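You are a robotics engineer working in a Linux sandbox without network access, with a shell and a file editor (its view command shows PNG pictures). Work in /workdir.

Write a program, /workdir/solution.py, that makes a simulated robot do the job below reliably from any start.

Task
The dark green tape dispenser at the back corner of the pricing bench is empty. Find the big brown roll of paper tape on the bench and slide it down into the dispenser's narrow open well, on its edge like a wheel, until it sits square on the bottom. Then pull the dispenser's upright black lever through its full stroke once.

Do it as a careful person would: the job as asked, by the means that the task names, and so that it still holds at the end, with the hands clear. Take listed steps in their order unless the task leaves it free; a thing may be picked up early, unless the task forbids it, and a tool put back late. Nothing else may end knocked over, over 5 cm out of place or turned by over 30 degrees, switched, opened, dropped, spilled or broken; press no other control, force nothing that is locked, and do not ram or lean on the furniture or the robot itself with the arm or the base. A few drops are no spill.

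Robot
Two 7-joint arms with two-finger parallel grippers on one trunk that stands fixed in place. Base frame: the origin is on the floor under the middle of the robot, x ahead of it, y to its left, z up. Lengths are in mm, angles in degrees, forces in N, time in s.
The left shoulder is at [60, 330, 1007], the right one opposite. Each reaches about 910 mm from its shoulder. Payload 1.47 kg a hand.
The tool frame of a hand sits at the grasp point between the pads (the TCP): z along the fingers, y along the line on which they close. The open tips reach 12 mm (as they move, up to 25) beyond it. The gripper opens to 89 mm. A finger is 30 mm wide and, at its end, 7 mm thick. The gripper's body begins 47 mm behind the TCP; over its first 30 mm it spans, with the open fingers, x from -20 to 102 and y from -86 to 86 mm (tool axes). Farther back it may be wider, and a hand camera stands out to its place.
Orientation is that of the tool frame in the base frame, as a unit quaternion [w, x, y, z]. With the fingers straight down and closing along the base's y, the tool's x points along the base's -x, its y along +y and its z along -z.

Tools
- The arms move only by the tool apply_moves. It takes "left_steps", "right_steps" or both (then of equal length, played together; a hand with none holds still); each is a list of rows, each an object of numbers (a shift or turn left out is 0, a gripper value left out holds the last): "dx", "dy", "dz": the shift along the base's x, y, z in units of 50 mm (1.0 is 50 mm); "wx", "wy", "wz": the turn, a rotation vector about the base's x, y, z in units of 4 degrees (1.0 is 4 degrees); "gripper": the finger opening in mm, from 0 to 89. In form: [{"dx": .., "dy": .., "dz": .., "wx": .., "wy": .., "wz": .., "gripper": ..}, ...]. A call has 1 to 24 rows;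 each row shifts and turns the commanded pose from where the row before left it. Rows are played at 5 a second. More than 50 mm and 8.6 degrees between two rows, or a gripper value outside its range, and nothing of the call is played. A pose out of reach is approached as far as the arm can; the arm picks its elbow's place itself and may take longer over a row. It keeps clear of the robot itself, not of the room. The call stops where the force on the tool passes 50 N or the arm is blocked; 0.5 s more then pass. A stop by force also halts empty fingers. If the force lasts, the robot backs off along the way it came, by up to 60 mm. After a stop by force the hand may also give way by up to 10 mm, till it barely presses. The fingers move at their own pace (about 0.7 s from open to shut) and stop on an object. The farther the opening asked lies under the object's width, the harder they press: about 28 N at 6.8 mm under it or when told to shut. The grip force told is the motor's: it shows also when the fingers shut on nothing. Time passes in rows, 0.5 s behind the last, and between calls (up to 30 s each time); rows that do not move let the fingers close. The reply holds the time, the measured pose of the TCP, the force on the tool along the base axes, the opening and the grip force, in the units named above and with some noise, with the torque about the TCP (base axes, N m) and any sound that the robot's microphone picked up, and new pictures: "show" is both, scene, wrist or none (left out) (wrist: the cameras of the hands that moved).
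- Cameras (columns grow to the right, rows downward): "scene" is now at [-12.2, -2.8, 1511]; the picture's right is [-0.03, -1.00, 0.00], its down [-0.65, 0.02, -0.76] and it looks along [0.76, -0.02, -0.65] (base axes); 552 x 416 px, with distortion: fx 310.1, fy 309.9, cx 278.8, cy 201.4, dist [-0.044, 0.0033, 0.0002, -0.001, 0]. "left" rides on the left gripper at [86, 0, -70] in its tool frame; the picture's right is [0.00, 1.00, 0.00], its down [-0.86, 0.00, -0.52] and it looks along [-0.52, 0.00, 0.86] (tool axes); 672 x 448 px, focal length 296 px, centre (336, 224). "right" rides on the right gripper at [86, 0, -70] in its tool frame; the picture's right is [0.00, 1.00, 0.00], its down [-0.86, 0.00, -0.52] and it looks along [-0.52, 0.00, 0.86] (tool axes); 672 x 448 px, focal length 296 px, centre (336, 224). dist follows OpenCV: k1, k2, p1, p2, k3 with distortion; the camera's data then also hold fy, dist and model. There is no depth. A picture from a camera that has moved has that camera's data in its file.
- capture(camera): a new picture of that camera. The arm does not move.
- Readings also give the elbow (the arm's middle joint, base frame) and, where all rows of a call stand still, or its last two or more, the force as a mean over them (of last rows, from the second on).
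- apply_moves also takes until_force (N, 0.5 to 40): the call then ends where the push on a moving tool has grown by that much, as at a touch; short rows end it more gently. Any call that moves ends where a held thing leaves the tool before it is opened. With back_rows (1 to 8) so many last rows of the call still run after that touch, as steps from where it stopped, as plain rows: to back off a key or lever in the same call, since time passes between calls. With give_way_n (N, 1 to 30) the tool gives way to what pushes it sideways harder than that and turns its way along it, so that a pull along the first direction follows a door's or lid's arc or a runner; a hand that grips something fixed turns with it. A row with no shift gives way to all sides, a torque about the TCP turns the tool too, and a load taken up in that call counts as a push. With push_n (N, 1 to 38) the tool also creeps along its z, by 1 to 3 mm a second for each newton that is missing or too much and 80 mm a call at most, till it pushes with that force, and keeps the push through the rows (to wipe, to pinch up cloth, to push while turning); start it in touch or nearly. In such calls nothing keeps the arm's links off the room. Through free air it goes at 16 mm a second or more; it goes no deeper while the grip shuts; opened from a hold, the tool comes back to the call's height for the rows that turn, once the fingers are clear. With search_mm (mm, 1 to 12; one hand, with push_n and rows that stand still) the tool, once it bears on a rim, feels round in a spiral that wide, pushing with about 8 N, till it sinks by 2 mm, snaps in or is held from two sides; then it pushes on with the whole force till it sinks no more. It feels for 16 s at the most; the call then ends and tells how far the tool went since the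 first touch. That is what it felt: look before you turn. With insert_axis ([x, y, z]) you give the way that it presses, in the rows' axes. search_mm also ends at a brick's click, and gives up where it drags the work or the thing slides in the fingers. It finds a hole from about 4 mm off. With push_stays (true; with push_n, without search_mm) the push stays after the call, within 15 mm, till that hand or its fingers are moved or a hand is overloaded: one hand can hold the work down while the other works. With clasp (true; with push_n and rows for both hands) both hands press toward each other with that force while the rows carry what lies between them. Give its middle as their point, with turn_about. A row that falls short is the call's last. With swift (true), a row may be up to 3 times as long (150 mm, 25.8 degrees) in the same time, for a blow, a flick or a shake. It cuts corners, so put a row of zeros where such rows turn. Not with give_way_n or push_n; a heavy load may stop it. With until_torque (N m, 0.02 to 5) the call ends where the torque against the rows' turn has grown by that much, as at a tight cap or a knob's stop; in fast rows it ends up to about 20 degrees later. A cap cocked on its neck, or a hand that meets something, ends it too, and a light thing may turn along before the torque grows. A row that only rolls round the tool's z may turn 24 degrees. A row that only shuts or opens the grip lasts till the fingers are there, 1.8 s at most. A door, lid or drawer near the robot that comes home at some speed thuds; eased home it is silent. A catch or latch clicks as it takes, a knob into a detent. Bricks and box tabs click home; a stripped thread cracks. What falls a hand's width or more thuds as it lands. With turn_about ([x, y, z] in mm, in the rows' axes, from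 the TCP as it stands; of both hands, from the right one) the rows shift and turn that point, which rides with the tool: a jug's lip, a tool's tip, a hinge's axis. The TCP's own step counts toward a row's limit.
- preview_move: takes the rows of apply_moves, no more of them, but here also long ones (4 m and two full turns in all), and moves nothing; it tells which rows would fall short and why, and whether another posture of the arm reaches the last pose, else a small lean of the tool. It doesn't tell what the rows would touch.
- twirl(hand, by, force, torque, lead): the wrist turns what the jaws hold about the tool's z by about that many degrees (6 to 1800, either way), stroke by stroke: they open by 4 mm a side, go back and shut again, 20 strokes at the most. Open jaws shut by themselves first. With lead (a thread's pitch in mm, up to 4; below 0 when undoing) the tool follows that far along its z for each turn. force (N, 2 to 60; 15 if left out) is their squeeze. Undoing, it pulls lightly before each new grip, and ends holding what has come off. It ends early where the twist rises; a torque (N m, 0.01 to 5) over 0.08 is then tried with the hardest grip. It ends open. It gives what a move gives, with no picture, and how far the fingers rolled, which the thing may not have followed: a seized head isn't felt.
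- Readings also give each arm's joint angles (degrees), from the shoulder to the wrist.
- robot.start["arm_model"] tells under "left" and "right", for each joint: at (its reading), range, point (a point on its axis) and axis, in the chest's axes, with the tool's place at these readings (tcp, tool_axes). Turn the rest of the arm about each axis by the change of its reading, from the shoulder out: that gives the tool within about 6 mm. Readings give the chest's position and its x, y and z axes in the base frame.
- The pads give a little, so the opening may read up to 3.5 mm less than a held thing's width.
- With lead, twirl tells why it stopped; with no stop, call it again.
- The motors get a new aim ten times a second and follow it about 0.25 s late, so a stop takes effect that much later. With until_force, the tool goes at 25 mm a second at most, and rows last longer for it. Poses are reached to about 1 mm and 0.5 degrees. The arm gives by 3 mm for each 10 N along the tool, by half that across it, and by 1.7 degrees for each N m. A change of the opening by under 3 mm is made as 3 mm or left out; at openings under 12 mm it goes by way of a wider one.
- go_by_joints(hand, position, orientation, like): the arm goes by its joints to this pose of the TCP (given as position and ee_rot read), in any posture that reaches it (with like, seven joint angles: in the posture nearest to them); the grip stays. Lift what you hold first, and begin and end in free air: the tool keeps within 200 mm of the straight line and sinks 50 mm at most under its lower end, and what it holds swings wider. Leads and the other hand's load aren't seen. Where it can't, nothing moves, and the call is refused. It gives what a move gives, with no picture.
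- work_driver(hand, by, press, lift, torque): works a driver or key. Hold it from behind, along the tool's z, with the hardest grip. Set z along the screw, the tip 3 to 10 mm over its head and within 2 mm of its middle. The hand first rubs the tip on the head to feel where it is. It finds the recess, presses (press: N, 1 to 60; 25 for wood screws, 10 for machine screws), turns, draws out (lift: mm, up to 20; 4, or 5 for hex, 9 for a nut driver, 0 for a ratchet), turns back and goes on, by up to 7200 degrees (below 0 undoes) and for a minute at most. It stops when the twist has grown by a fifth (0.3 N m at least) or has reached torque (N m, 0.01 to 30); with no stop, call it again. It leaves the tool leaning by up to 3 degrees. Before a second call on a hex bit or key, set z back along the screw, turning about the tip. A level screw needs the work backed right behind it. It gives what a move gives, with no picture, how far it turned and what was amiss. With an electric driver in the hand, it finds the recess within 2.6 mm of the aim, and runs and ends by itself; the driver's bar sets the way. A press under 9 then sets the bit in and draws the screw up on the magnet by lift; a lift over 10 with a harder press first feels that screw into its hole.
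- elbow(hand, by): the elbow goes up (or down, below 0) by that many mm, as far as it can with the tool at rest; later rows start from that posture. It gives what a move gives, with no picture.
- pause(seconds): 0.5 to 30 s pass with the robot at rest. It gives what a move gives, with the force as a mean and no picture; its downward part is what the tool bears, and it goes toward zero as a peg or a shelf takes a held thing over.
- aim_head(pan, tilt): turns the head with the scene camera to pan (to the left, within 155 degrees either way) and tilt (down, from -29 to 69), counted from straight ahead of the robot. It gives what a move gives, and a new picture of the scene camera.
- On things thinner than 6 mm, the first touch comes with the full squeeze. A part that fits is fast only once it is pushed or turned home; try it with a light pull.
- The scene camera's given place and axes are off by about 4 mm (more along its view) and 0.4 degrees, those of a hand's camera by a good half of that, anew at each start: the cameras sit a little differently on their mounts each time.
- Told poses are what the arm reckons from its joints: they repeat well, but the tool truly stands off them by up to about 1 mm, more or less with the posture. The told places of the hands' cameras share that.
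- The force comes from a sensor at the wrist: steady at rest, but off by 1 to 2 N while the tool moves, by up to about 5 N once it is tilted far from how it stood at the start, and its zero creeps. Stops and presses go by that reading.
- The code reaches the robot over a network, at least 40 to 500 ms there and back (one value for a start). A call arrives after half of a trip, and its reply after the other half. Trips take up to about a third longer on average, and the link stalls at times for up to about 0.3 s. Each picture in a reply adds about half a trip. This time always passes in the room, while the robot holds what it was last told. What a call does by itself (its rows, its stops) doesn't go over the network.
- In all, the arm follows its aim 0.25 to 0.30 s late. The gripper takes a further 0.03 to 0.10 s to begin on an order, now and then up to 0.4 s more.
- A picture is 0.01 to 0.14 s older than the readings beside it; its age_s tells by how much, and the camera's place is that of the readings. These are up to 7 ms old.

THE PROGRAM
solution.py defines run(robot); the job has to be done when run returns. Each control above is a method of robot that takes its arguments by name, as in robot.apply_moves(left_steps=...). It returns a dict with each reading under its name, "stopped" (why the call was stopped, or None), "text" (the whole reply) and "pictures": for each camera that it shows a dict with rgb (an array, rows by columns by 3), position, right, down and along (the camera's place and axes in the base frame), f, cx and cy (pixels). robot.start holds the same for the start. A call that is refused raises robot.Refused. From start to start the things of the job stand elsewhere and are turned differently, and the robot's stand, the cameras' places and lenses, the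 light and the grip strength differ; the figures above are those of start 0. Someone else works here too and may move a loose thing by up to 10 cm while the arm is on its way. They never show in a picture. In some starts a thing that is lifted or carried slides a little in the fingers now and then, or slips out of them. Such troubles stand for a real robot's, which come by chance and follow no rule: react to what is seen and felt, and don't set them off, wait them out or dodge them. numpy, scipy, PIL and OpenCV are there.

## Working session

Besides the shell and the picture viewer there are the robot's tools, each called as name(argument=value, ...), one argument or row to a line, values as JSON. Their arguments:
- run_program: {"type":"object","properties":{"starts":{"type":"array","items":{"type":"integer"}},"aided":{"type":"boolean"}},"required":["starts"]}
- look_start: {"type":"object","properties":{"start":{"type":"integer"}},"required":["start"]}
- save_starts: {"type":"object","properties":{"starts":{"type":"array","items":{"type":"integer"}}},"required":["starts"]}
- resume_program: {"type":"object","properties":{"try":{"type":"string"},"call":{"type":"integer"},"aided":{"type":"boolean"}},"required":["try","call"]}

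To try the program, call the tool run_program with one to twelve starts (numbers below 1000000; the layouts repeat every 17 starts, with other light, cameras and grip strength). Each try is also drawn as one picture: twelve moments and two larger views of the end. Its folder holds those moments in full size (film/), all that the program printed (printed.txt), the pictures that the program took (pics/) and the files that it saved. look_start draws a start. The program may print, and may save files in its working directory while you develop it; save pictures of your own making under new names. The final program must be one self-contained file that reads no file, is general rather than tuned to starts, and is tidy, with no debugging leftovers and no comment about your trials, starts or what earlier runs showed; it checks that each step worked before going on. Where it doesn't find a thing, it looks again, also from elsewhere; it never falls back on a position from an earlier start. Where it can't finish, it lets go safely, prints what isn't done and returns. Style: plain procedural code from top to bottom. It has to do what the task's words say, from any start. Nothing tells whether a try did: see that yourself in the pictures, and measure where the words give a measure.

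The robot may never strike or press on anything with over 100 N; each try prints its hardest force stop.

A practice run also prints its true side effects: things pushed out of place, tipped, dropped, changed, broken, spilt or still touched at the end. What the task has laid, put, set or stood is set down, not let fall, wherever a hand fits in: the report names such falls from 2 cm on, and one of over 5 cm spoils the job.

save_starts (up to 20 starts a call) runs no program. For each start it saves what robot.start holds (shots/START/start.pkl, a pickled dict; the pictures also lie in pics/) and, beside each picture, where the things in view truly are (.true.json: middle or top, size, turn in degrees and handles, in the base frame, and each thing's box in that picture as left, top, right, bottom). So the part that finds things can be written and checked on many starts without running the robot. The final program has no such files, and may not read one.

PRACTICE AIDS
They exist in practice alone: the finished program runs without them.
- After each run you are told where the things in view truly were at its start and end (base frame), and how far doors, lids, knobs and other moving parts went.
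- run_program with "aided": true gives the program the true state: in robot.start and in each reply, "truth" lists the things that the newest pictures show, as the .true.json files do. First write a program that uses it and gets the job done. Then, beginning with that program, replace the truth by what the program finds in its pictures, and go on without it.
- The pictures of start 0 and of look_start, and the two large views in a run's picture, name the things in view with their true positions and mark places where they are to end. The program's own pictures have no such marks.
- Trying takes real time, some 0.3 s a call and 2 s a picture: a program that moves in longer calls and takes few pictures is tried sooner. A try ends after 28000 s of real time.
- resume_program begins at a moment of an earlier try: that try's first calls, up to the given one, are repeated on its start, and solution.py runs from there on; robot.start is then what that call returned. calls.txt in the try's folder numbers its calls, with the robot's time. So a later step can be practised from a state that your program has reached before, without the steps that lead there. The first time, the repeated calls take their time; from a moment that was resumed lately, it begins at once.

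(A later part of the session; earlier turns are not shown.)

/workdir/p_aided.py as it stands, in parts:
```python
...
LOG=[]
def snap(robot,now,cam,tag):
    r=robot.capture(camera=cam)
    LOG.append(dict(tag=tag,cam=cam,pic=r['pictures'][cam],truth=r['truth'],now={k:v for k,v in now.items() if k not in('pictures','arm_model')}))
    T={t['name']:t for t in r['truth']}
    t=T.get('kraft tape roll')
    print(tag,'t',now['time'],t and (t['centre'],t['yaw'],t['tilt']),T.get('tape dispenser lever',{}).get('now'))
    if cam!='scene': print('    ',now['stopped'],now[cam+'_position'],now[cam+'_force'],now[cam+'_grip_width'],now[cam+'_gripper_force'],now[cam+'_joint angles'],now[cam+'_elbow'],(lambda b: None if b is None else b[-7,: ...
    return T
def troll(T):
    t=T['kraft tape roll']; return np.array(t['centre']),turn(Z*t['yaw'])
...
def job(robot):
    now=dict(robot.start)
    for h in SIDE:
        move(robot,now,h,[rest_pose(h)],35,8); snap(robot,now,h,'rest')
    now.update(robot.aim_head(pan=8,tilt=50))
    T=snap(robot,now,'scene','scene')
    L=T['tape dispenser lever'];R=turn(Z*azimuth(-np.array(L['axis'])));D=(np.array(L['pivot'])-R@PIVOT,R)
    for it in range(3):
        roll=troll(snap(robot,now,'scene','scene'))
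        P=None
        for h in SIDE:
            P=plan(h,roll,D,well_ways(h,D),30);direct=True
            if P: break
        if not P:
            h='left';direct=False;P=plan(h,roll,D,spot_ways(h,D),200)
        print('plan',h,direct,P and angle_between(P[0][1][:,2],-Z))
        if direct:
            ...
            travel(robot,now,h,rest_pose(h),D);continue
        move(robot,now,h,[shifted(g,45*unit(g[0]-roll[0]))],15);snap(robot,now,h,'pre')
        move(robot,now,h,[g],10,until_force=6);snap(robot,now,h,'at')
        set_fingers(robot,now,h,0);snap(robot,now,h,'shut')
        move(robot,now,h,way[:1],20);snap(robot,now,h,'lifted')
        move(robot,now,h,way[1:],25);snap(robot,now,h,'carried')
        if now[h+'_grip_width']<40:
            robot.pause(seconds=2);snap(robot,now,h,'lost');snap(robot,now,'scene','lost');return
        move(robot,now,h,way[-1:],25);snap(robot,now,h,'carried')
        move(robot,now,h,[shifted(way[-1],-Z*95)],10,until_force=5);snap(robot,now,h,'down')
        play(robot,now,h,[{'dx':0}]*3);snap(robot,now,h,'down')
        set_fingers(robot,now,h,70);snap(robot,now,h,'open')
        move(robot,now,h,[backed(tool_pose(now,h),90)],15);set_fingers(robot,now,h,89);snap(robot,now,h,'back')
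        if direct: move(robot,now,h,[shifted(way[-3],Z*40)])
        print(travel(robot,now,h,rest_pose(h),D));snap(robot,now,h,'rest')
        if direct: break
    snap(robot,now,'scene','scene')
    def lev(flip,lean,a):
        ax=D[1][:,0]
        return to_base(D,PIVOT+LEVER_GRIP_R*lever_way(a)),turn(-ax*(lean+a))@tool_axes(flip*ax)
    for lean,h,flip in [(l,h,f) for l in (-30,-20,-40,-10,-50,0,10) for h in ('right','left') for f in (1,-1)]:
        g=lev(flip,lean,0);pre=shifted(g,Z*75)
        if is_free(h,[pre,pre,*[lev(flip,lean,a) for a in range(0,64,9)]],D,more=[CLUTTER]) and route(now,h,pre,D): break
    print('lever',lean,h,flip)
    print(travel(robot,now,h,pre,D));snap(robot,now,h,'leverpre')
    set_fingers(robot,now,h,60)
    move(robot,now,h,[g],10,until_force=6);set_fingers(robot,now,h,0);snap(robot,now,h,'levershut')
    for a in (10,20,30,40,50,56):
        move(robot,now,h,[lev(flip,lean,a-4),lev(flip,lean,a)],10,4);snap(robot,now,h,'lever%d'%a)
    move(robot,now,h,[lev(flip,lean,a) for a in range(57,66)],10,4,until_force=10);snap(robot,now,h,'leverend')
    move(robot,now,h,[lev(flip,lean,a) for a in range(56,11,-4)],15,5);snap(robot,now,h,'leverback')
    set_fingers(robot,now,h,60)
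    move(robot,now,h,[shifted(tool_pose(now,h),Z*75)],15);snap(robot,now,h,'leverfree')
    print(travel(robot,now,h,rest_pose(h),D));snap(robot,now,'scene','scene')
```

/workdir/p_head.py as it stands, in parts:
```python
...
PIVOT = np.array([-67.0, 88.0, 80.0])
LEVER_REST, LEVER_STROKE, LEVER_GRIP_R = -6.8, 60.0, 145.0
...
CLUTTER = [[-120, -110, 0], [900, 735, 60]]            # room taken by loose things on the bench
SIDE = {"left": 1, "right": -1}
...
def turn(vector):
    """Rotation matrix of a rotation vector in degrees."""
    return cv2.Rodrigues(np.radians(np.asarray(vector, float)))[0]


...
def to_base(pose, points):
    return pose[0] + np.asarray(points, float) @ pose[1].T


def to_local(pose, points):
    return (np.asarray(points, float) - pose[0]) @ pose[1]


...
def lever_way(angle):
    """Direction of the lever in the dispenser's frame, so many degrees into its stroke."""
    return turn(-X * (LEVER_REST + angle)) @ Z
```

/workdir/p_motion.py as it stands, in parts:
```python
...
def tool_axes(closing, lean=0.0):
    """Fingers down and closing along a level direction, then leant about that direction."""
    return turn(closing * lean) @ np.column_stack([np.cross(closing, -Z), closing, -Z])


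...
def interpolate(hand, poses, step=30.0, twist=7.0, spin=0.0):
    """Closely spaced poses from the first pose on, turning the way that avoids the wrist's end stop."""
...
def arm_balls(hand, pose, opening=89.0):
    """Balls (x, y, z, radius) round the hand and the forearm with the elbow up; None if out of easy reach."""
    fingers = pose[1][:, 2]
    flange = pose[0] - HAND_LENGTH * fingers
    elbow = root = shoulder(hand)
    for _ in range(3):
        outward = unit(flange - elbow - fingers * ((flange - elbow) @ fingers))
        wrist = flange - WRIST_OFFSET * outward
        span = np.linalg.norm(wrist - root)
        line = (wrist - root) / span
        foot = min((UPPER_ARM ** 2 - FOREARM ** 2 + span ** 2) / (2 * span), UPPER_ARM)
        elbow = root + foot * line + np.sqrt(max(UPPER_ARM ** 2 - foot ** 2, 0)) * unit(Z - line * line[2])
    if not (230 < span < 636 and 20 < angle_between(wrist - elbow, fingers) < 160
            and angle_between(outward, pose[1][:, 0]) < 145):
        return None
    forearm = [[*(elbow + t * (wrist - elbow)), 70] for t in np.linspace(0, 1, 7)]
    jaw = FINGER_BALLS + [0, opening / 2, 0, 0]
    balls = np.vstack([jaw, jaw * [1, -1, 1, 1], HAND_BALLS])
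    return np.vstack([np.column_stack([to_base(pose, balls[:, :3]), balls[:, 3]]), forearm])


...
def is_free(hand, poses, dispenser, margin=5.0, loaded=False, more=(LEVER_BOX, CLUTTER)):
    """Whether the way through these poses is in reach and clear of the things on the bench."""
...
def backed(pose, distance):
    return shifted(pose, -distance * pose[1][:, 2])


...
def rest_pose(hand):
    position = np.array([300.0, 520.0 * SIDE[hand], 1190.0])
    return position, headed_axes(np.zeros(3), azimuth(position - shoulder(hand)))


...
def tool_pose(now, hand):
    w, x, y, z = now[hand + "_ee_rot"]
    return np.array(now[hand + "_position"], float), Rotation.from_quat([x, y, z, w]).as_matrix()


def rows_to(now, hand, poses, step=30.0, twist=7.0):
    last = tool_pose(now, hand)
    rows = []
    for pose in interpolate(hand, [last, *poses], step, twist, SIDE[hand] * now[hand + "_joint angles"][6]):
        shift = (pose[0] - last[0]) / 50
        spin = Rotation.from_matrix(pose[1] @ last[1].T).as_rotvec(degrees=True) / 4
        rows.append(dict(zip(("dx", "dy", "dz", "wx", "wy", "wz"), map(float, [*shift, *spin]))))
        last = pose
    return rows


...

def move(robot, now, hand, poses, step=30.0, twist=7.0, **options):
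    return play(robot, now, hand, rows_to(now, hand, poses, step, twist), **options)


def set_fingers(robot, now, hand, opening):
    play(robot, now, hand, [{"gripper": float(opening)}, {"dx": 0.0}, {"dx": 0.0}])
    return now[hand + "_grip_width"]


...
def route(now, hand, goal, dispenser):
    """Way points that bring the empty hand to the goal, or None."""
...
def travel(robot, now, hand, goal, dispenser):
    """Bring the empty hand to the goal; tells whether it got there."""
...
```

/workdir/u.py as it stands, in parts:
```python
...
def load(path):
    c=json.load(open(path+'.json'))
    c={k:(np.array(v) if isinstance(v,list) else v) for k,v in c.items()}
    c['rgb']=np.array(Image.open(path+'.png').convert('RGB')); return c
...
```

View /workdir/z.png

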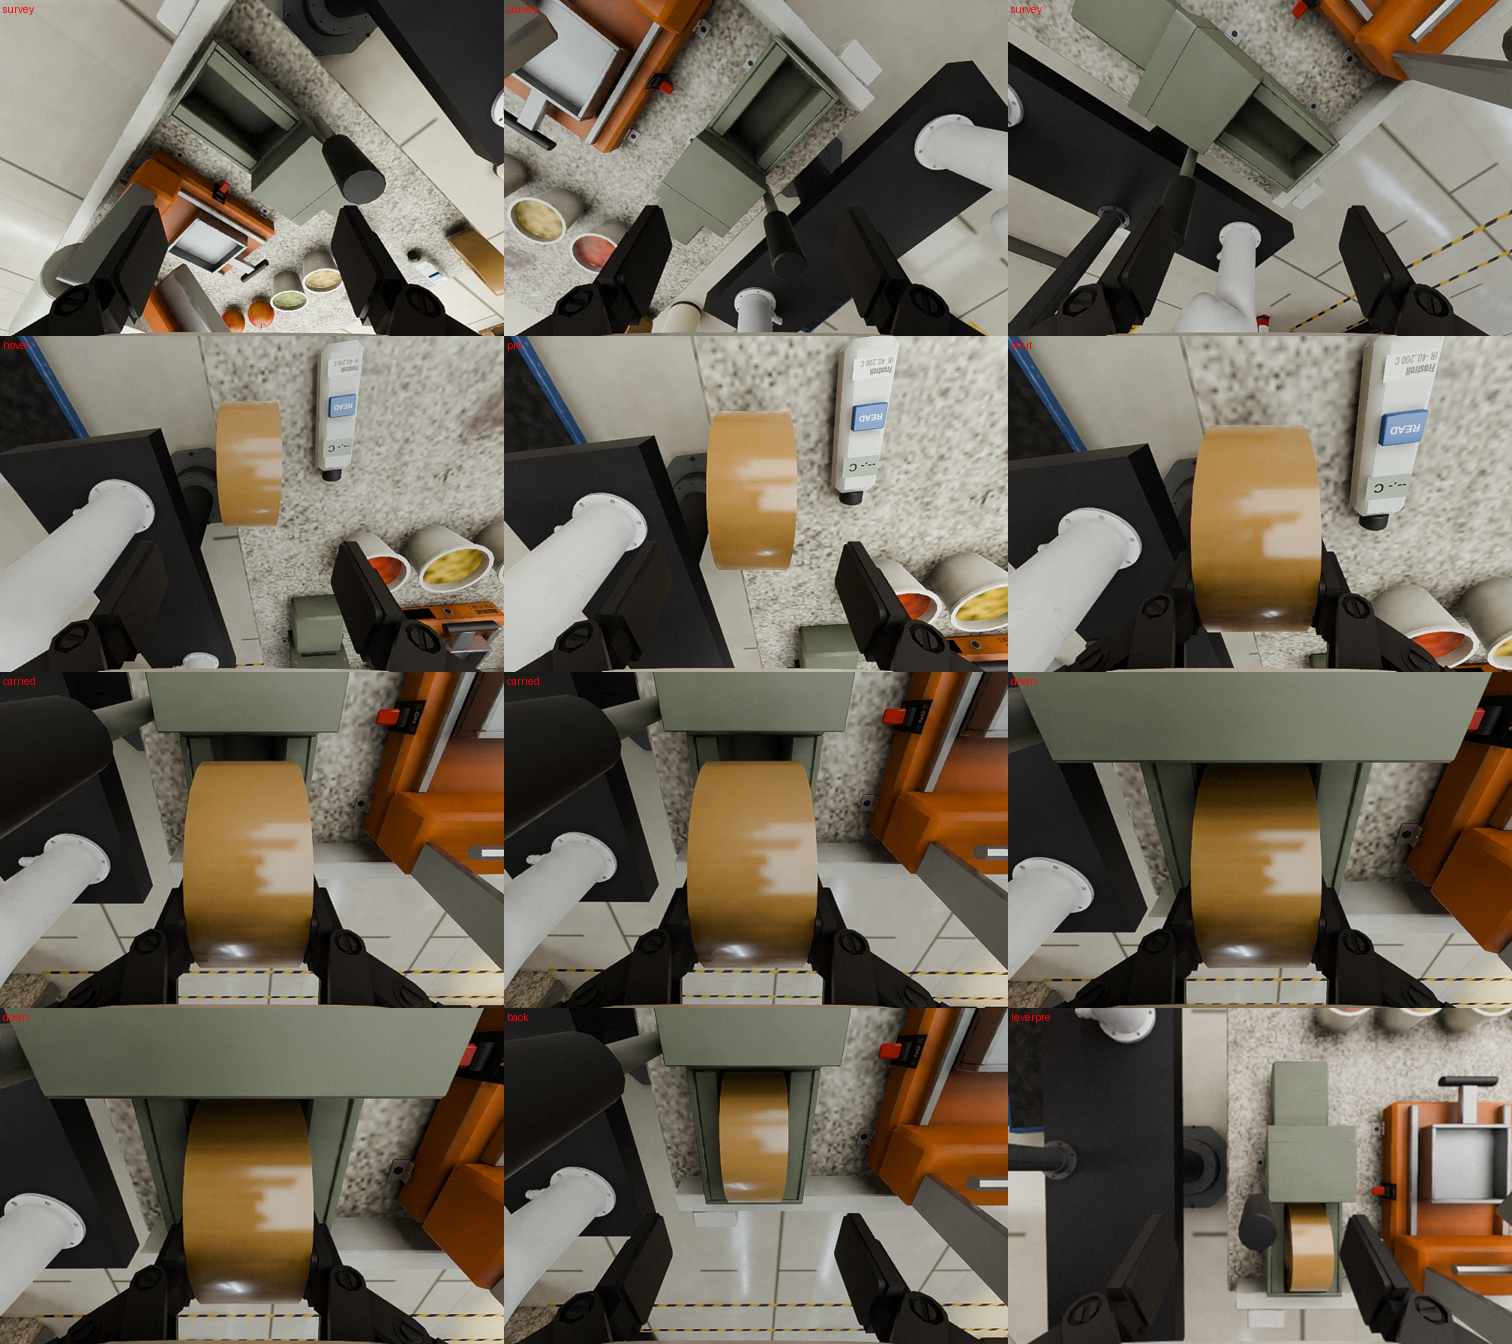

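```bash
cd /workdir; python3 - <<'E'
s=open('p_motion.py').read()
a=s.index('def rows_to');b=s.index('def move(')
s=s[:a]+'''def aimed_pose(now, hand):
    """The pose that the next rows start from: the last one asked for, or the measured one after a stop."""
    return now.get(hand + "_aim") or tool_pose(now, hand)


def rows_to(now, hand, poses, step=30.0, twist=7.0):
    last = aimed_pose(now, hand)
    rows = []
    for pose in interpolate(hand, [last, *poses], step, twist, SIDE[hand] * now[hand + "_joint angles"][6]):
        shift = (pose[0] - last[0]) / 50
        spin = Rotation.from_matrix(pose[1] @ last[1].T).as_rotvec(degrees=True) / 4
        rows.append(dict(zip(("dx", "dy", "dz", "wx", "wy", "wz"), map(float, [*shift, *spin]))))
        last = pose
    return rows


def play(robot, now, hand, rows, **options):
    """Play rows for one hand; gives the reason for a stop, or None."""
    for first in range(0, len(rows), 24):
        now.update(robot.apply_moves(**{hand + "_steps": rows[first:first + 24]}, **options))
        if now["stopped"]:
            now[hand + "_aim"] = None
            break
    return now["stopped"]


def move(robot, now, hand, poses, step=30.0, twist=7.0, **options):
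    """Move one hand through the poses; gives the reason for a stop, or None."""
    stopped = play(robot, now, hand, rows_to(now, hand, poses, step, twist), **options)
    arrived = not stopped and "out of reach" not in now["text"]
    close = np.linalg.norm(tool_pose(now, hand)[0] - poses[-1][0]) < 3 + 0.3 * np.linalg.norm(now[hand + "_force"])
    now[hand + "_aim"] = poses[-1] if arrived and close else None
    return stopped


'''+s[s.index('def set_fingers'):]
open('p_motion.py','w').write(s)
s=open('p_aided.py').read()
a=s.index('    def lev(')
s=s[:a]+'''    def lev(flip,lean,a):
        A=D[1]@turn(-X*(LEVER_REST+a))@tool_axes(flip*Y,-flip*lean)
        return to_base(D,PIVOT+LEVER_GRIP_R*lever_way(a)),A
    for lean,h,flip in [(l,h,f) for l in (30,15,45,0,60) for h in ('right','left') for f in (1,-1)]:
        g=lev(flip,lean,0);pre=backed(g,75)
        if is_free(h,[pre,pre,*[lev(flip,lean,a) for a in range(0,64,9)]],D,more=[CLUTTER]) and route(now,h,pre,D): break
    else: print('NO LEVER PLAN');return
    print('lever',lean,h,flip)
    print(travel(robot,now,h,pre,D));snap(robot,now,h,'leverpre')
    set_fingers(robot,now,h,60)
    move(robot,now,h,[g],10,until_force=6);set_fingers(robot,now,h,0);snap(robot,now,h,'levershut')
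    move(robot,now,h,[lev(flip,lean,a) for a in range(3,55,3)],10,4);snap(robot,now,h,'lever54')
    move(robot,now,h,[lev(flip,lean,a) for a in np.arange(54.5,66,.5)],10,4,until_force=8);snap(robot,now,h,'leverend')
    q=to_local(D,tool_pose(now,h)[0])-PIVOT;print('angle',np.degrees(np.arctan2(q[1],q[2]))-LEVER_REST)
    move(robot,now,h,[lev(flip,lean,a) for a in [*range(56,7,-4),6,4,3,2,1,0]],15,5);snap(robot,now,h,'leverback')
    set_fingers(robot,now,h,60)
    move(robot,now,h,[pre],15)
    print(travel(robot,now,h,rest_pose(h),D));snap(robot,now,'scene','scene')
'''
s=s.replace("LOG=[]\n","LOG=[]\ndef print(*a):\n    open('dbg.txt','a').write(' '.join(map(str,a))+'\\n')\n")
s=s.replace("; snap(robot,now,h,'rest')","").replace(";snap(robot,now,h,'rest')","").replace("        play(robot,now,h,[{'dx':0}]*3);snap(robot,now,h,'down')\n","").replace("        move(robot,now,h,way[-1:],25);snap(robot,now,h,'carried')\n","").replace(";snap(robot,now,h,'open')","")
s=s.replace("roll=troll(snap(robot,now,'scene','scene'))","roll=troll(T if it==0 else snap(robot,now,'scene','scene'))").replace("range(3):","range(4):")
s=s.replace("def snap(robot,now,cam,tag):\n","def snap(robot,now,cam,tag):\n    if tag in ('survey','hover','pre','carried'):\n        print(now['stopped']);now.update(robot.pause(seconds=.5))\n")
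open('p_aided.py','w').write(s)
E
cat p_head.py p_motion.py p_aided.py > solution.py
```

```text
(no output)
```

run_program(
  starts=[0,2,3,4,7,9,11,14,15,16],
  aided=true,
)

```text
start 0: the program ran to its end; ended at 106 s after 58 calls; force stops 0; side effects: none; picture: runs/005_start0/film.png
truly, at the start (base frame, mm): kraft tape roll middle [498.0, 255.0, 912.0], turned 10.0 degrees; tape dispenser lever middle [508.0, -213.0, 1040.0], turned to -0.0 degrees (shut 0.0, open 60.0)
truly, at the end (base frame, mm): kraft tape roll middle [576.0, -283.0, 924.0], turned 180.0 degrees; tape dispenser lever middle [508.0, -213.0, 1040.0], turned to -0.0 degrees (shut 0.0, open 60.0)
truly, parts that move: tape dispenser lever turns from 0 (shut) to 60 (open) degrees: -0 at the start, -0 to 58.9 on the way, -0 at the end; thermometer read key slides from 0 (shut) to 3 (open) mm: -0 at the start, -0 to -0 on the way, -0 at the end; tub sealer press lever turns from 0 (shut) to 35 (open) degrees: -0 at the start, -0 to -0 on the way, -0 at the end; tub sealer carriage slides from 0 (shut) to 120 (open) mm: 0 at the start, 0 to 0 on the way, 0 at the end; tub sealer power switch turns from -25 (shut) to 25 (open) degrees: -25 at the start, -25 to -25 on the way, -25 at the end; pricing bench fourth bay top drawer slides from 0 (shut) to 336 (open) mm: 0 at the start, 0 to 0 on the way, 0 at the end

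start 2: the program ran to its end; ended at 156 s after 81 calls; force stops 0; side effects: none; picture: runs/005_start2/film.png
truly, at the start (base frame, mm): kraft tape roll middle [868.0, 178.0, 912.0], turned 125.0 degrees; tape dispenser lever middle [562.0, -156.0, 1040.0], turned to -0.0 degrees (shut 0.0, open 60.0)
truly, at the end (base frame, mm): kraft tape roll middle [556.0, -256.0, 924.0], turned -45.0 degrees; tape dispenser lever middle [562.0, -156.0, 1040.0], turned to -0.0 degrees (shut 0.0, open 60.0)
truly, parts that move: tape dispenser lever turns from 0 (shut) to 60 (open) degrees: -0 at the start, -0 to 56.7 on the way, -0 at the end; tub sealer power switch turns from -25 (shut) to 25 (open) degrees: -25 at the start, -25 to -25 on the way, -25 at the end; thermometer read key slides from 0 (shut) to 3 (open) mm: -0 at the start, -0 to -0 on the way, -0 at the end; tub sealer carriage slides from 0 (shut) to 120 (open) mm: 0 at the start, 0 to 0 on the way, 0 at the end; tub sealer press lever turns from 0 (shut) to 35 (open) degrees: -0 at the start, -0 to -0 on the way, -0 at the end

start 3: the program ran to its end; ended at 109 s after 58 calls; force stops 0; side effects: none; picture: runs/005_start3/film.png
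truly, at the start (base frame, mm): kraft tape roll middle [350.0, 321.0, 911.0], turned -10.0 degrees; tape dispenser lever middle [358.0, -63.0, 1040.0], turned to -0.0 degrees (shut 0.0, open 60.0); cabbage pickle tub middle [535.0, 260.0, 880.0], turned 180.0 degrees; tub sealer press lever middle [680.0, -23.0, 1068.0], turned to -0.0 degrees (shut 0.0, open 35.0); radish pickle tub middle [645.0, 260.0, 880.0], turned 180.0 degrees
truly, at the end (base frame, mm): kraft tape roll middle [426.0, -139.0, 924.0], turned 0.0 degrees; tape dispenser lever middle [358.0, -63.0, 1040.0], turned to -0.0 degrees (shut 0.0, open 60.0); thermometer read key middle [440.0, 495.0, 881.0], slid to -0.0 (shut 0.0, open 3.0); infrared thermometer middle [440.0, 477.0, 864.0], turned 180.0 degrees
truly, parts that move: tape dispenser lever turns from 0 (shut) to 60 (open) degrees: -0 at the start, -0 to 58.3 on the way, -0 at the end; tub sealer press lever turns from 0 (shut) to 35 (open) degrees: -0 at the start, -0 to -0 on the way, -0 at the end; thermometer read key slides from 0 (shut) to 3 (open) mm: -0 at the start, -0 to -0 on the way, -0 at the end; tub sealer power switch turns from -25 (shut) to 25 (open) degrees: -25 at the start, -25 to -25 on the way, -25 at the end; tub sealer carriage slides from 0 (shut) to 120 (open) mm: 0 at the start, 0 to 0 on the way, 0 at the end

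start 4: the program ran to its end; ended at 118 s after 80 calls; force stops 0; side effects: none; picture: runs/005_start4/film.png
truly, at the start (base frame, mm): kraft tape roll middle [623.0, 379.0, 912.0], turned -160.0 degrees; tape dispenser lever middle [458.0, -163.0, 1040.0], turned to -0.0 degrees (shut 0.0, open 60.0)
truly, at the end (base frame, mm): kraft tape roll middle [526.0, -238.0, 923.0], turned -180.0 degrees; tape dispenser lever middle [458.0, -163.0, 1040.0], turned to -0.0 degrees (shut 0.0, open 60.0); thermometer read key middle [540.0, 395.0, 881.0], slid to -0.0 (shut 0.0, open 3.0); infrared thermometer middle [540.0, 377.0, 864.0], turned 180.0 degrees
truly, parts that move: tape dispenser lever turns from 0 (shut) to 60 (open) degrees: -0 at the start, -0 to 57.7 on the way, -0 at the end; thermometer read key slides from 0 (shut) to 3 (open) mm: -0 at the start, -0 to -0 on the way, -0 at the end; pricing bench fourth bay top drawer slides from 0 (shut) to 336 (open) mm: 0 at the start, 0 to 0 on the way, 0 at the end; tub sealer power switch turns from -25 (shut) to 25 (open) degrees: -25 at the start, -25 to -25 on the way, -25 at the end; tub sealer carriage slides from 0 (shut) to 120 (open) mm: 0 at the start, 0 to 0 on the way, 0 at the end; tub sealer press lever turns from 0 (shut) to 35 (open) degrees: -0 at the start, -0 to -0 on the way, -0 at the end

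start 7: the program ran to its end; ended at 123 s after 80 calls; force stops 0; side effects: none; picture: runs/005_start7/film.png
truly, at the start (base frame, mm): kraft tape roll middle [583.0, 348.0, 912.0], turned 93.0 degrees; tape dispenser lever middle [558.0, -63.0, 1040.0], turned to -0.0 degrees (shut 0.0, open 60.0)
truly, at the end (base frame, mm): kraft tape roll middle [626.0, -142.0, 924.0], turned -180.0 degrees; tape dispenser lever middle [558.0, -63.0, 1040.0], turned to -0.0 degrees (shut 0.0, open 60.0)
truly, parts that move: tape dispenser lever turns from 0 (shut) to 60 (open) degrees: -0 at the start, -0 to 58 on the way, -0 at the end; thermometer read key slides from 0 (shut) to 3 (open) mm: -0 at the start, -0 to -0 on the way, -0 at the end; pricing bench fourth bay top drawer slides from 0 (shut) to 336 (open) mm: 0 at the start, 0 to 0 on the way, 0 at the end; tub sealer carriage slides from 0 (shut) to 120 (open) mm: 0 at the start, 0 to 0 on the way, 0 at the end; tub sealer press lever turns from 0 (shut) to 35 (open) degrees: -0 at the start, -0 to -0 on the way, -0 at the end; tub sealer power switch turns from -25 (shut) to 25 (open) degrees: -25 at the start, -25 to -25 on the way, -25 at the end

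start 9: the program ran to its end; ended at 92 s after 57 calls; force stops 0; side effects: none; picture: runs/005_start9/film.png
truly, at the start (base frame, mm): kraft tape roll middle [700.0, 288.0, 912.0], turned 42.0 degrees; tape dispenser lever middle [508.0, -213.0, 1040.0], turned to -0.0 degrees (shut 0.0, open 60.0)
truly, at the end (base frame, mm): kraft tape roll middle [525.0, 116.0, 912.0], turned 3.0 degrees; tape dispenser roll well top [575.0, -288.0, 862.0], turned 180.0 degrees; tape dispenser lever middle [508.0, -213.0, 1040.0], turned to -0.0 degrees (shut 0.0, open 60.0); tub sealer power switch middle [716.0, -210.0, 871.0], turned to -25.0 degrees (shut -25.0, open 25.0); tub sealer press lever middle [830.0, -174.0, 1068.0], turned to -0.0 degrees (shut 0.0, open 35.0); tub sealer carriage middle [830.0, -147.0, 903.0], slid to 0.0 (shut 0.0, open 120.0)
truly, parts that move: tape dispenser lever turns from 0 (shut) to 60 (open) degrees: -0 at the start, -0 to -0 on the way, -0 at the end; thermometer read key slides from 0 (shut) to 3 (open) mm: -0 at the start, -0 to -0 on the way, -0 at the end; pricing bench fourth bay top drawer slides from 0 (shut) to 336 (open) mm: 0 at the start, 0 to 0 on the way, 0 at the end; tub sealer power switch turns from -25 (shut) to 25 (open) degrees: -25 at the start, -25 to -25 on the way, -25 at the end; tub sealer carriage slides from 0 (shut) to 120 (open) mm: 0 at the start, 0 to 0 on the way, 0 at the end; tub sealer press lever turns from 0 (shut) to 35 (open) degrees: -0 at the start, -0 to -0 on the way, -0 at the end

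start 11: the program crashed; ended at 78 s after 39 calls; force stops 0; side effects: none; picture: runs/005_start11/film.png
truly, at the start (base frame, mm): kraft tape roll middle [719.0, 179.0, 912.0], turned -35.0 degrees; tape dispenser roll well top [486.0, -186.0, 862.0], turned 135.0 degrees; tape dispenser lever middle [492.0, -86.0, 1040.0], turned to -0.0 degrees (shut 0.0, open 60.0)
truly, at the end (base frame, mm): kraft tape roll middle [688.0, 114.0, 912.0], turned 95.0 degrees; tape dispenser roll well top [486.0, -186.0, 862.0], turned 135.0 degrees; tape dispenser lever middle [492.0, -86.0, 1040.0], turned to -0.0 degrees (shut 0.0, open 60.0); tub sealer press lever middle [747.0, -285.0, 1068.0], turned to -0.0 degrees (shut 0.0, open 35.0); tub sealer power switch middle [641.0, -231.0, 871.0], turned to -25.0 degrees (shut -25.0, open 25.0); tub sealer carriage middle [766.0, -266.0, 903.0], slid to 0.0 (shut 0.0, open 120.0)
truly, parts that move: tape dispenser lever turns from 0 (shut) to 60 (open) degrees: -0 at the start, -0 to -0 on the way, -0 at the end; thermometer read key slides from 0 (shut) to 3 (open) mm: -0 at the start, -0 to -0 on the way, -0 at the end; tub sealer power switch turns from -25 (shut) to 25 (open) degrees: -25 at the start, -25 to -25 on the way, -25 at the end; tub sealer press lever turns from 0 (shut) to 35 (open) degrees: -0 at the start, -0 to -0 on the way, -0 at the end; tub sealer carriage slides from 0 (shut) to 120 (open) mm: 0 at the start, 0 to 0 on the way, 0 at the end
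Traceback (most recent call last):
  File "solution.py", line 323, in run
    try: job(robot)
         ~~~^^^^^^^
  File "solution.py", line 345, in job
    print('agree',robot_agrees(robot,now,h,[*route(now,h,eased(h,roll[0]+100*unit(g[0]-roll[0]),g[1]),D),g,*way]))
                                           ^^^^^^^^^^^^^^^^^^^^^^^^^^^^^^^^^^^^^^^^^^^^^^^^^^^^^^^^^^^^^^^^^^^^^
TypeError: Value after * must be an iterable, not NoneType

start 14: the program ran to its end; ended at 114 s after 60 calls; force stops 0; side effects: none; picture: runs/005_start14/film.png
truly, at the start (base frame, mm): kraft tape roll middle [399.0, 336.0, 912.0], turned 102.0 degrees; tape dispenser lever middle [408.0, -13.0, 1040.0], turned to -0.0 degrees (shut 0.0, open 60.0); tub sealer press lever middle [730.0, 27.0, 1068.0], turned to -0.0 degrees (shut 0.0, open 35.0); tub sealer power switch middle [617.0, -10.0, 871.0], turned to -25.0 degrees (shut -25.0, open 25.0)
truly, at the end (base frame, mm): kraft tape roll middle [475.0, -83.0, 924.0], turned 180.0 degrees; tape dispenser lever middle [408.0, -13.0, 1040.0], turned to -0.0 degrees (shut 0.0, open 60.0); thermometer read key middle [490.0, 545.0, 881.0], slid to -0.0 (shut 0.0, open 3.0); infrared thermometer middle [490.0, 527.0, 864.0], turned 180.0 degrees
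truly, parts that move: tape dispenser lever turns from 0 (shut) to 60 (open) degrees: -0 at the start, -0 to 59.2 on the way, -0 at the end; tub sealer press lever turns from 0 (shut) to 35 (open) degrees: -0 at the start, -0 to -0 on the way, -0 at the end; tub sealer power switch turns from -25 (shut) to 25 (open) degrees: -25 at the start, -25 to -25 on the way, -25 at the end; thermometer read key slides from 0 (shut) to 3 (open) mm: -0 at the start, -0 to -0 on the way, -0 at the end; tub sealer carriage slides from 0 (shut) to 120 (open) mm: 0 at the start, 0 to 0 on the way, 0 at the end

start 15: the program ran to its end; ended at 117 s after 59 calls; force stops 0; side effects: none; picture: runs/005_start15/film.png
truly, at the start (base frame, mm): kraft tape roll middle [398.0, 101.0, 912.0], turned 1.0 degrees; tape dispenser lever middle [408.0, -63.0, 1040.0], turned to -0.0 degrees (shut 0.0, open 60.0); cabbage pickle tub middle [583.0, 260.0, 880.0], turned 180.0 degrees; tub sealer press lever middle [730.0, -23.0, 1068.0], turned to -0.0 degrees (shut 0.0, open 35.0)
truly, at the end (base frame, mm): kraft tape roll middle [474.0, -133.0, 924.0], turned 0.0 degrees; tape dispenser lever middle [408.0, -63.0, 1040.0], turned to -0.0 degrees (shut 0.0, open 60.0); thermometer read key middle [490.0, 495.0, 881.0], slid to -0.0 (shut 0.0, open 3.0); infrared thermometer middle [490.0, 477.0, 864.0], turned 180.0 degrees
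truly, parts that move: tape dispenser lever turns from 0 (shut) to 60 (open) degrees: -0 at the start, -0 to 58.3 on the way, -0 at the end; tub sealer press lever turns from 0 (shut) to 35 (open) degrees: -0 at the start, -0 to -0 on the way, -0 at the end; thermometer read key slides from 0 (shut) to 3 (open) mm: -0 at the start, -0 to -0 on the way, -0 at the end; tub sealer power switch turns from -25 (shut) to 25 (open) degrees: -25 at the start, -25 to -25 on the way, -25 at the end; tub sealer carriage slides from 0 (shut) to 120 (open) mm: 0 at the start, 0 to 0 on the way, 0 at the end

start 16: the program ran to its end; ended at 41 s after 24 calls; force stops 0; side effects: none; picture: runs/005_start16/film.png
truly, at the start (base frame, mm): kraft tape roll middle [770.0, 183.0, 912.0], turned -9.0 degrees; tape dispenser roll well top [486.0, -186.0, 862.0], turned 135.0 degrees; tape dispenser lever middle [492.0, -86.0, 1040.0], turned to -0.0 degrees (shut 0.0, open 60.0); tub sealer press lever middle [747.0, -285.0, 1068.0], turned to -0.0 degrees (shut 0.0, open 35.0)
truly, at the end (base frame, mm): kraft tape roll middle [764.0, 184.0, 912.0], turned -10.0 degrees; tape dispenser lever middle [492.0, -86.0, 1040.0], turned to -0.0 degrees (shut 0.0, open 60.0); cabbage pickle tub middle [826.0, 37.0, 880.0], turned 135.0 degrees; radish pickle tub middle [904.0, -41.0, 880.0], turned 135.0 degrees; infrared thermometer middle [932.0, 239.0, 864.0], turned 135.0 degrees; tub sealer power switch middle [641.0, -231.0, 871.0], turned to -25.0 degrees (shut -25.0, open 25.0); cucumber pickle tub middle [981.0, -119.0, 880.0], turned 135.0 degrees; tub sealer carriage middle [766.0, -266.0, 903.0], slid to 0.0 (shut 0.0, open 120.0); tub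 sealer press lever middle [747.0, -285.0, 1068.0], turned to -0.0 degrees (shut 0.0, open 35.0)
truly, parts that move: tape dispenser lever turns from 0 (shut) to 60 (open) degrees: -0 at the start, -0 to -0 on the way, -0 at the end; tub sealer press lever turns from 0 (shut) to 35 (open) degrees: -0 at the start, -0 to -0 on the way, -0 at the end; thermometer read key slides from 0 (shut) to 3 (open) mm: -0 at the start, -0 to -0 on the way, -0 at the end; pricing bench fourth bay top drawer slides from 0 (shut) to 336 (open) mm: 0 at the start, 0 to 0 on the way, 0 at the end; tub sealer power switch turns from -25 (shut) to 25 (open) degrees: -25 at the start, -25 to -25 on the way, -25 at the end; tub sealer carriage slides from 0 (shut) to 120 (open) mm: 0 at the start, 0 to 0 on the way, 0 at the end
```

```bash
cd /workdir; cat > short.py <<'E'
import sys,pickle,numpy as np
for r in sys.argv[2:]:
  print('==',r)
  for l in pickle.load(open(f'runs/{r}/log.pkl','rb')):
    if sys.argv[1]!='all' and l['tag'] not in sys.argv[1].split(','): continue
    T={t['name']:t for t in l['truth']};t=T.get('kraft tape roll');n=l['now'];c=l['cam']
    print(l['tag'],c[0],t and (t['centre'],t['yaw'],t['tilt']),T.get('tape dispenser lever',{}).get('now'),*([n[c+'_position'],n[c+'_force'],n[c+'_grip_width'],n[c+'_gripper_force'],(n['stopped'] or '')[:90],n.get('heard','')] if c!='scene' else []))
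E
python3 short.py all 005_start9 005_start16; python3 short.py levershut,lever54,leverend,leverback 005_start0 005_start2 005_start3 005_start4; grep -h -e '^lever ' -e '^angle' -e ^plan -e ^agree -e ^False runs/005_*/dbg.txt | tr '\n' ';'; grep -h -o "out of reach.*" runs/005_*/dbg.txt
```

```text
== 005_start9
scene s ([700.0, 288.0, 912.0], 42.0, 0) -0.0
hover l ([700.0, 288.0, 912.0], 42.0, 0) -0.0 [696.3, 288.5, 1059.2] [-0.3, -0.2, 0.1] 88.7 0.0  
pre l ([700.0, 288.0, 912.0], 42.0, 0) -0.0 [700.5, 287.5, 1004.2] [0.1, -0.1, 0.2] 88.7 0.1  
at l ([700.0, 288.0, 912.0], 42.0, 0) -0.0 [700.5, 287.1, 958.1] [-0.1, -0.2, 0.1] 88.7 0.0  
shut l ([700.0, 288.0, 912.0], 42.0, 0) -0.0 [700.1, 287.3, 958.2] [-0.2, -1.3, 0.1] 49.6 27.5  
lifted l ([701.0, 289.0, 993.0], 42.0, 5) -0.0 [696.6, 288.1, 1037.6] [0.3, 0.1, -3.2] 49.6 28.3  
carried l ([527.0, 82.0, 928.0], 0.0, 0) -0.0 [525.9, 81.4, 973.8] [0.2, 0.0, -2.5] 49.6 27.6  
down l ([527.0, 82.0, 912.0], 0.0, 0) -0.0 [526.2, 81.3, 958.3] [0.2, -0.2, -2.7] 49.6 27.7 stopped in row 3 (left hand): the force on the tool changed by as much as was asked; the c 
back l ([527.0, 74.0, 912.0], 0.0, 7) -0.0 [526.3, 80.6, 1048.6] [-0.1, 0.1, -0.1] 88.7 0.0  
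scene s ([527.0, 74.0, 912.0], 0.0, 7) -0.0
survey r ([527.0, 74.0, 912.0], 0.0, 7) -0.0 [578.6, -281.2, 1143.9] [-0.3, -0.1, 0.0] 88.7 0.1  
survey r ([527.0, 74.0, 912.0], 0.0, 7) -0.0 [599.8, -252.6, 1143.9] [0.0, 0.0, -0.2] 88.7 0.1  
survey r ([527.0, 74.0, 912.0], 0.0, 7) -0.0 [571.7, -232.0, 1143.8] [0.0, -0.3, 0.0] 88.7 0.1  
hover r ([527.0, 74.0, 912.0], 0.0, 7) -0.0 [526.8, 74.8, 1058.5] [0.2, 0.1, -0.2] 88.7 0.0  
pre r ([527.0, 74.0, 912.0], 0.0, 7) -0.0 [526.5, 75.5, 1002.0] [0.2, 0.1, -0.1] 88.7 0.1  
at r ([527.0, 74.0, 912.0], 0.0, 7) -0.0 [527.1, 75.6, 957.1] [0.2, -0.1, 0.2] 88.7 0.1  
shut r ([526.0, 74.0, 912.0], 0.0, 7) -0.0 [526.6, 75.3, 957.1] [0.5, -0.2, 0.0] 49.6 27.7  
lifted r ([527.0, 105.0, 913.0], 3.0, 16) -0.0 [526.5, 75.4, 1036.6] [-0.3, -0.3, -0.3] 19.2 3.0 stopped in row 5 (right hand): the held thing left the tool; the commanded pose is now the 
carried r ([525.0, 116.0, 912.0], 3.0, 26) -0.0 [574.9, -288.2, 1056.2] [0.2, 0.1, 0.1] 0.0 20.6  
lost r ([525.0, 116.0, 912.0], 3.0, 26) -0.0 [574.9, -288.2, 1056.2] [0.2, 0.1, 0.1] 0.0 20.6  
lost s ([525.0, 116.0, 912.0], 3.0, 26) -0.0
== 005_start16
scene s ([770.0, 183.0, 912.0], -9.0, 0) -0.0
hover l ([770.0, 183.0, 912.0], -9.0, 0) -0.0 [753.8, 185.3, 1057.1] [-0.5, 0.3, 0.4] 88.8 0.0  
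pre l ([770.0, 183.0, 912.0], -9.0, 0) -0.0 [770.3, 182.9, 1005.3] [-0.4, 0.3, 0.5] 88.8 0.1  
at l ([770.0, 183.0, 912.0], -9.0, 0) -0.0 [770.6, 182.1, 959.1] [-0.6, 0.2, 0.3] 88.8 0.0  
shut l ([770.0, 183.0, 912.0], -9.0, 0) -0.0 [770.5, 182.1, 959.0] [-1.0, 0.2, 0.4] 55.2 27.6  
lifted l ([764.0, 184.0, 912.0], -10.0, 0) -0.0 [767.0, 181.9, 1036.5] [-0.8, 0.2, 0.3] 0.0 20.9 stopped in row 4 (left hand): the held thing left the tool; the commanded pose is now the  
carried l ([764.0, 184.0, 912.0], -10.0, 0) -0.0 [704.8, 110.2, 972.7] [0.0, 0.1, 0.3] 0.0 21.4  
lost l ([764.0, 184.0, 912.0], -10.0, 0) -0.0 [704.8, 110.2, 972.7] [0.0, 0.1, 0.3] 0.0 21.4  
lost s ([764.0, 184.0, 912.0], -10.0, 0) -0.0
== 005_start0
levershut r ([576.0, -283.0, 924.0], 180.0, 9) -0.0 [508.2, -217.0, 1072.6] [0.0, -0.2, 0.6] 25.5 27.5  
lever54 r ([576.0, -283.0, 924.0], 180.0, 9) 52.4 [508.6, -97.3, 1030.0] [-0.3, -5.7, 4.8] 25.5 28.1  
leverend r ([576.0, -283.0, 924.0], 180.0, 9) 58.9 [508.6, -86.4, 1017.4] [-2.2, -3.2, 5.3] 25.9 28.3 stopped in row 19 (right hand): the force on the tool changed by as much as was asked; the thud
leverback r ([576.0, -283.0, 924.0], 180.0, 9) 0.3 [508.3, -215.8, 1072.1] [1.5, -1.9, 1.2] 25.5 27.8  thud
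== 005_start2
levershut l ([556.0, -256.0, 924.0], -45.0, 53) -0.0 [558.7, -158.7, 1075.2] [2.1, 1.3, 0.4] 25.5 27.9  
lever54 l ([556.0, -256.0, 924.0], -45.0, 53) 49.8 [641.9, -75.6, 1036.3] [-5.5, -1.2, 8.4] 26.7 27.6  
leverend l ([556.0, -256.0, 924.0], -45.0, 53) 56.7 [650.5, -67.5, 1023.1] [-10.9, 1.2, 7.5] 27.5 27.4 stopped in row 19 (left hand): the force on the tool changed by as much as was asked; the  thud
leverback l ([556.0, -256.0, 924.0], -45.0, 53) 0.3 [559.7, -158.0, 1075.5] [-4.5, -1.6, 9.3] 25.5 27.9  thud
== 005_start3
levershut r ([426.0, -139.0, 924.0], 0.0, 7) -0.0 [357.2, -66.7, 1074.8] [-0.8, -3.8, 1.1] 25.6 24.8  
lever54 r ([426.0, -139.0, 924.0], 0.0, 7) 51.8 [357.3, 53.6, 1032.4] [-3.9, -11.6, 7.7] 25.9 24.9  
leverend r ([426.0, -139.0, 924.0], 0.0, 7) 58.3 [357.3, 64.6, 1020.0] [-4.1, -10.0, 8.1] 25.9 24.7 stopped in row 20 (right hand): the force on the tool changed by as much as was asked; the thud
leverback r ([426.0, -139.0, 924.0], 0.0, 7) 0.9 [357.6, -64.4, 1074.9] [-4.0, -6.3, 7.9] 25.6 25.3  thud
== 005_start4
levershut r ([526.0, -238.0, 923.0], -180.0, 7) -0.0 [457.7, -168.0, 1072.7] [-0.3, -2.8, 0.1] 25.6 21.6  
lever54 r ([526.0, -238.0, 923.0], -180.0, 7) 51.7 [458.3, -49.4, 1031.2] [-2.1, -10.2, 6.9] 26.0 21.9  
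leverend r ([526.0, -238.0, 923.0], -180.0, 7) 57.7 [458.5, -39.7, 1019.7] [-1.3, -6.2, 8.8] 26.8 21.7 stopped in row 21 (right hand): the force on the tool changed by as much as was asked; the thud
leverback r ([526.0, -238.0, 923.0], -180.0, 7) 0.9 [458.0, -165.2, 1073.0] [-1.3, -4.7, 5.5] 25.6 22.2  thud
plan right True 19.999999999999993;agree True;lever 30 right -1;angle 59.226533394060475;plan left False 9.999999999999975;agree True;plan right True 19.999999999999993;plan left True 0.0;agree True;lever 30 right 1;angle 59.352096547599736;plan left True 0.0;agree True;lever 30 right 1;angle 58.32454046469829;plan left False 15.999999999999995;agree True;plan left False 50.0;agree True;plan right True 29.999999999999993;agree True;lever 30 left -1;angle 57.17283142380712;plan left True 0.0;agree True;lever 30 right 1;angle 58.656024055205314;plan left False 0.0;agree True;plan right True 0.0;agree True;lever 30 right -1;angle 57.68072758602052;plan left False 0.0;agree True;plan right True 19.999999999999993;agree True;lever 30 right -1;angle 58.61610043654805;plan left False 0.0;agree True;plan right True 0.0;agree True;
```

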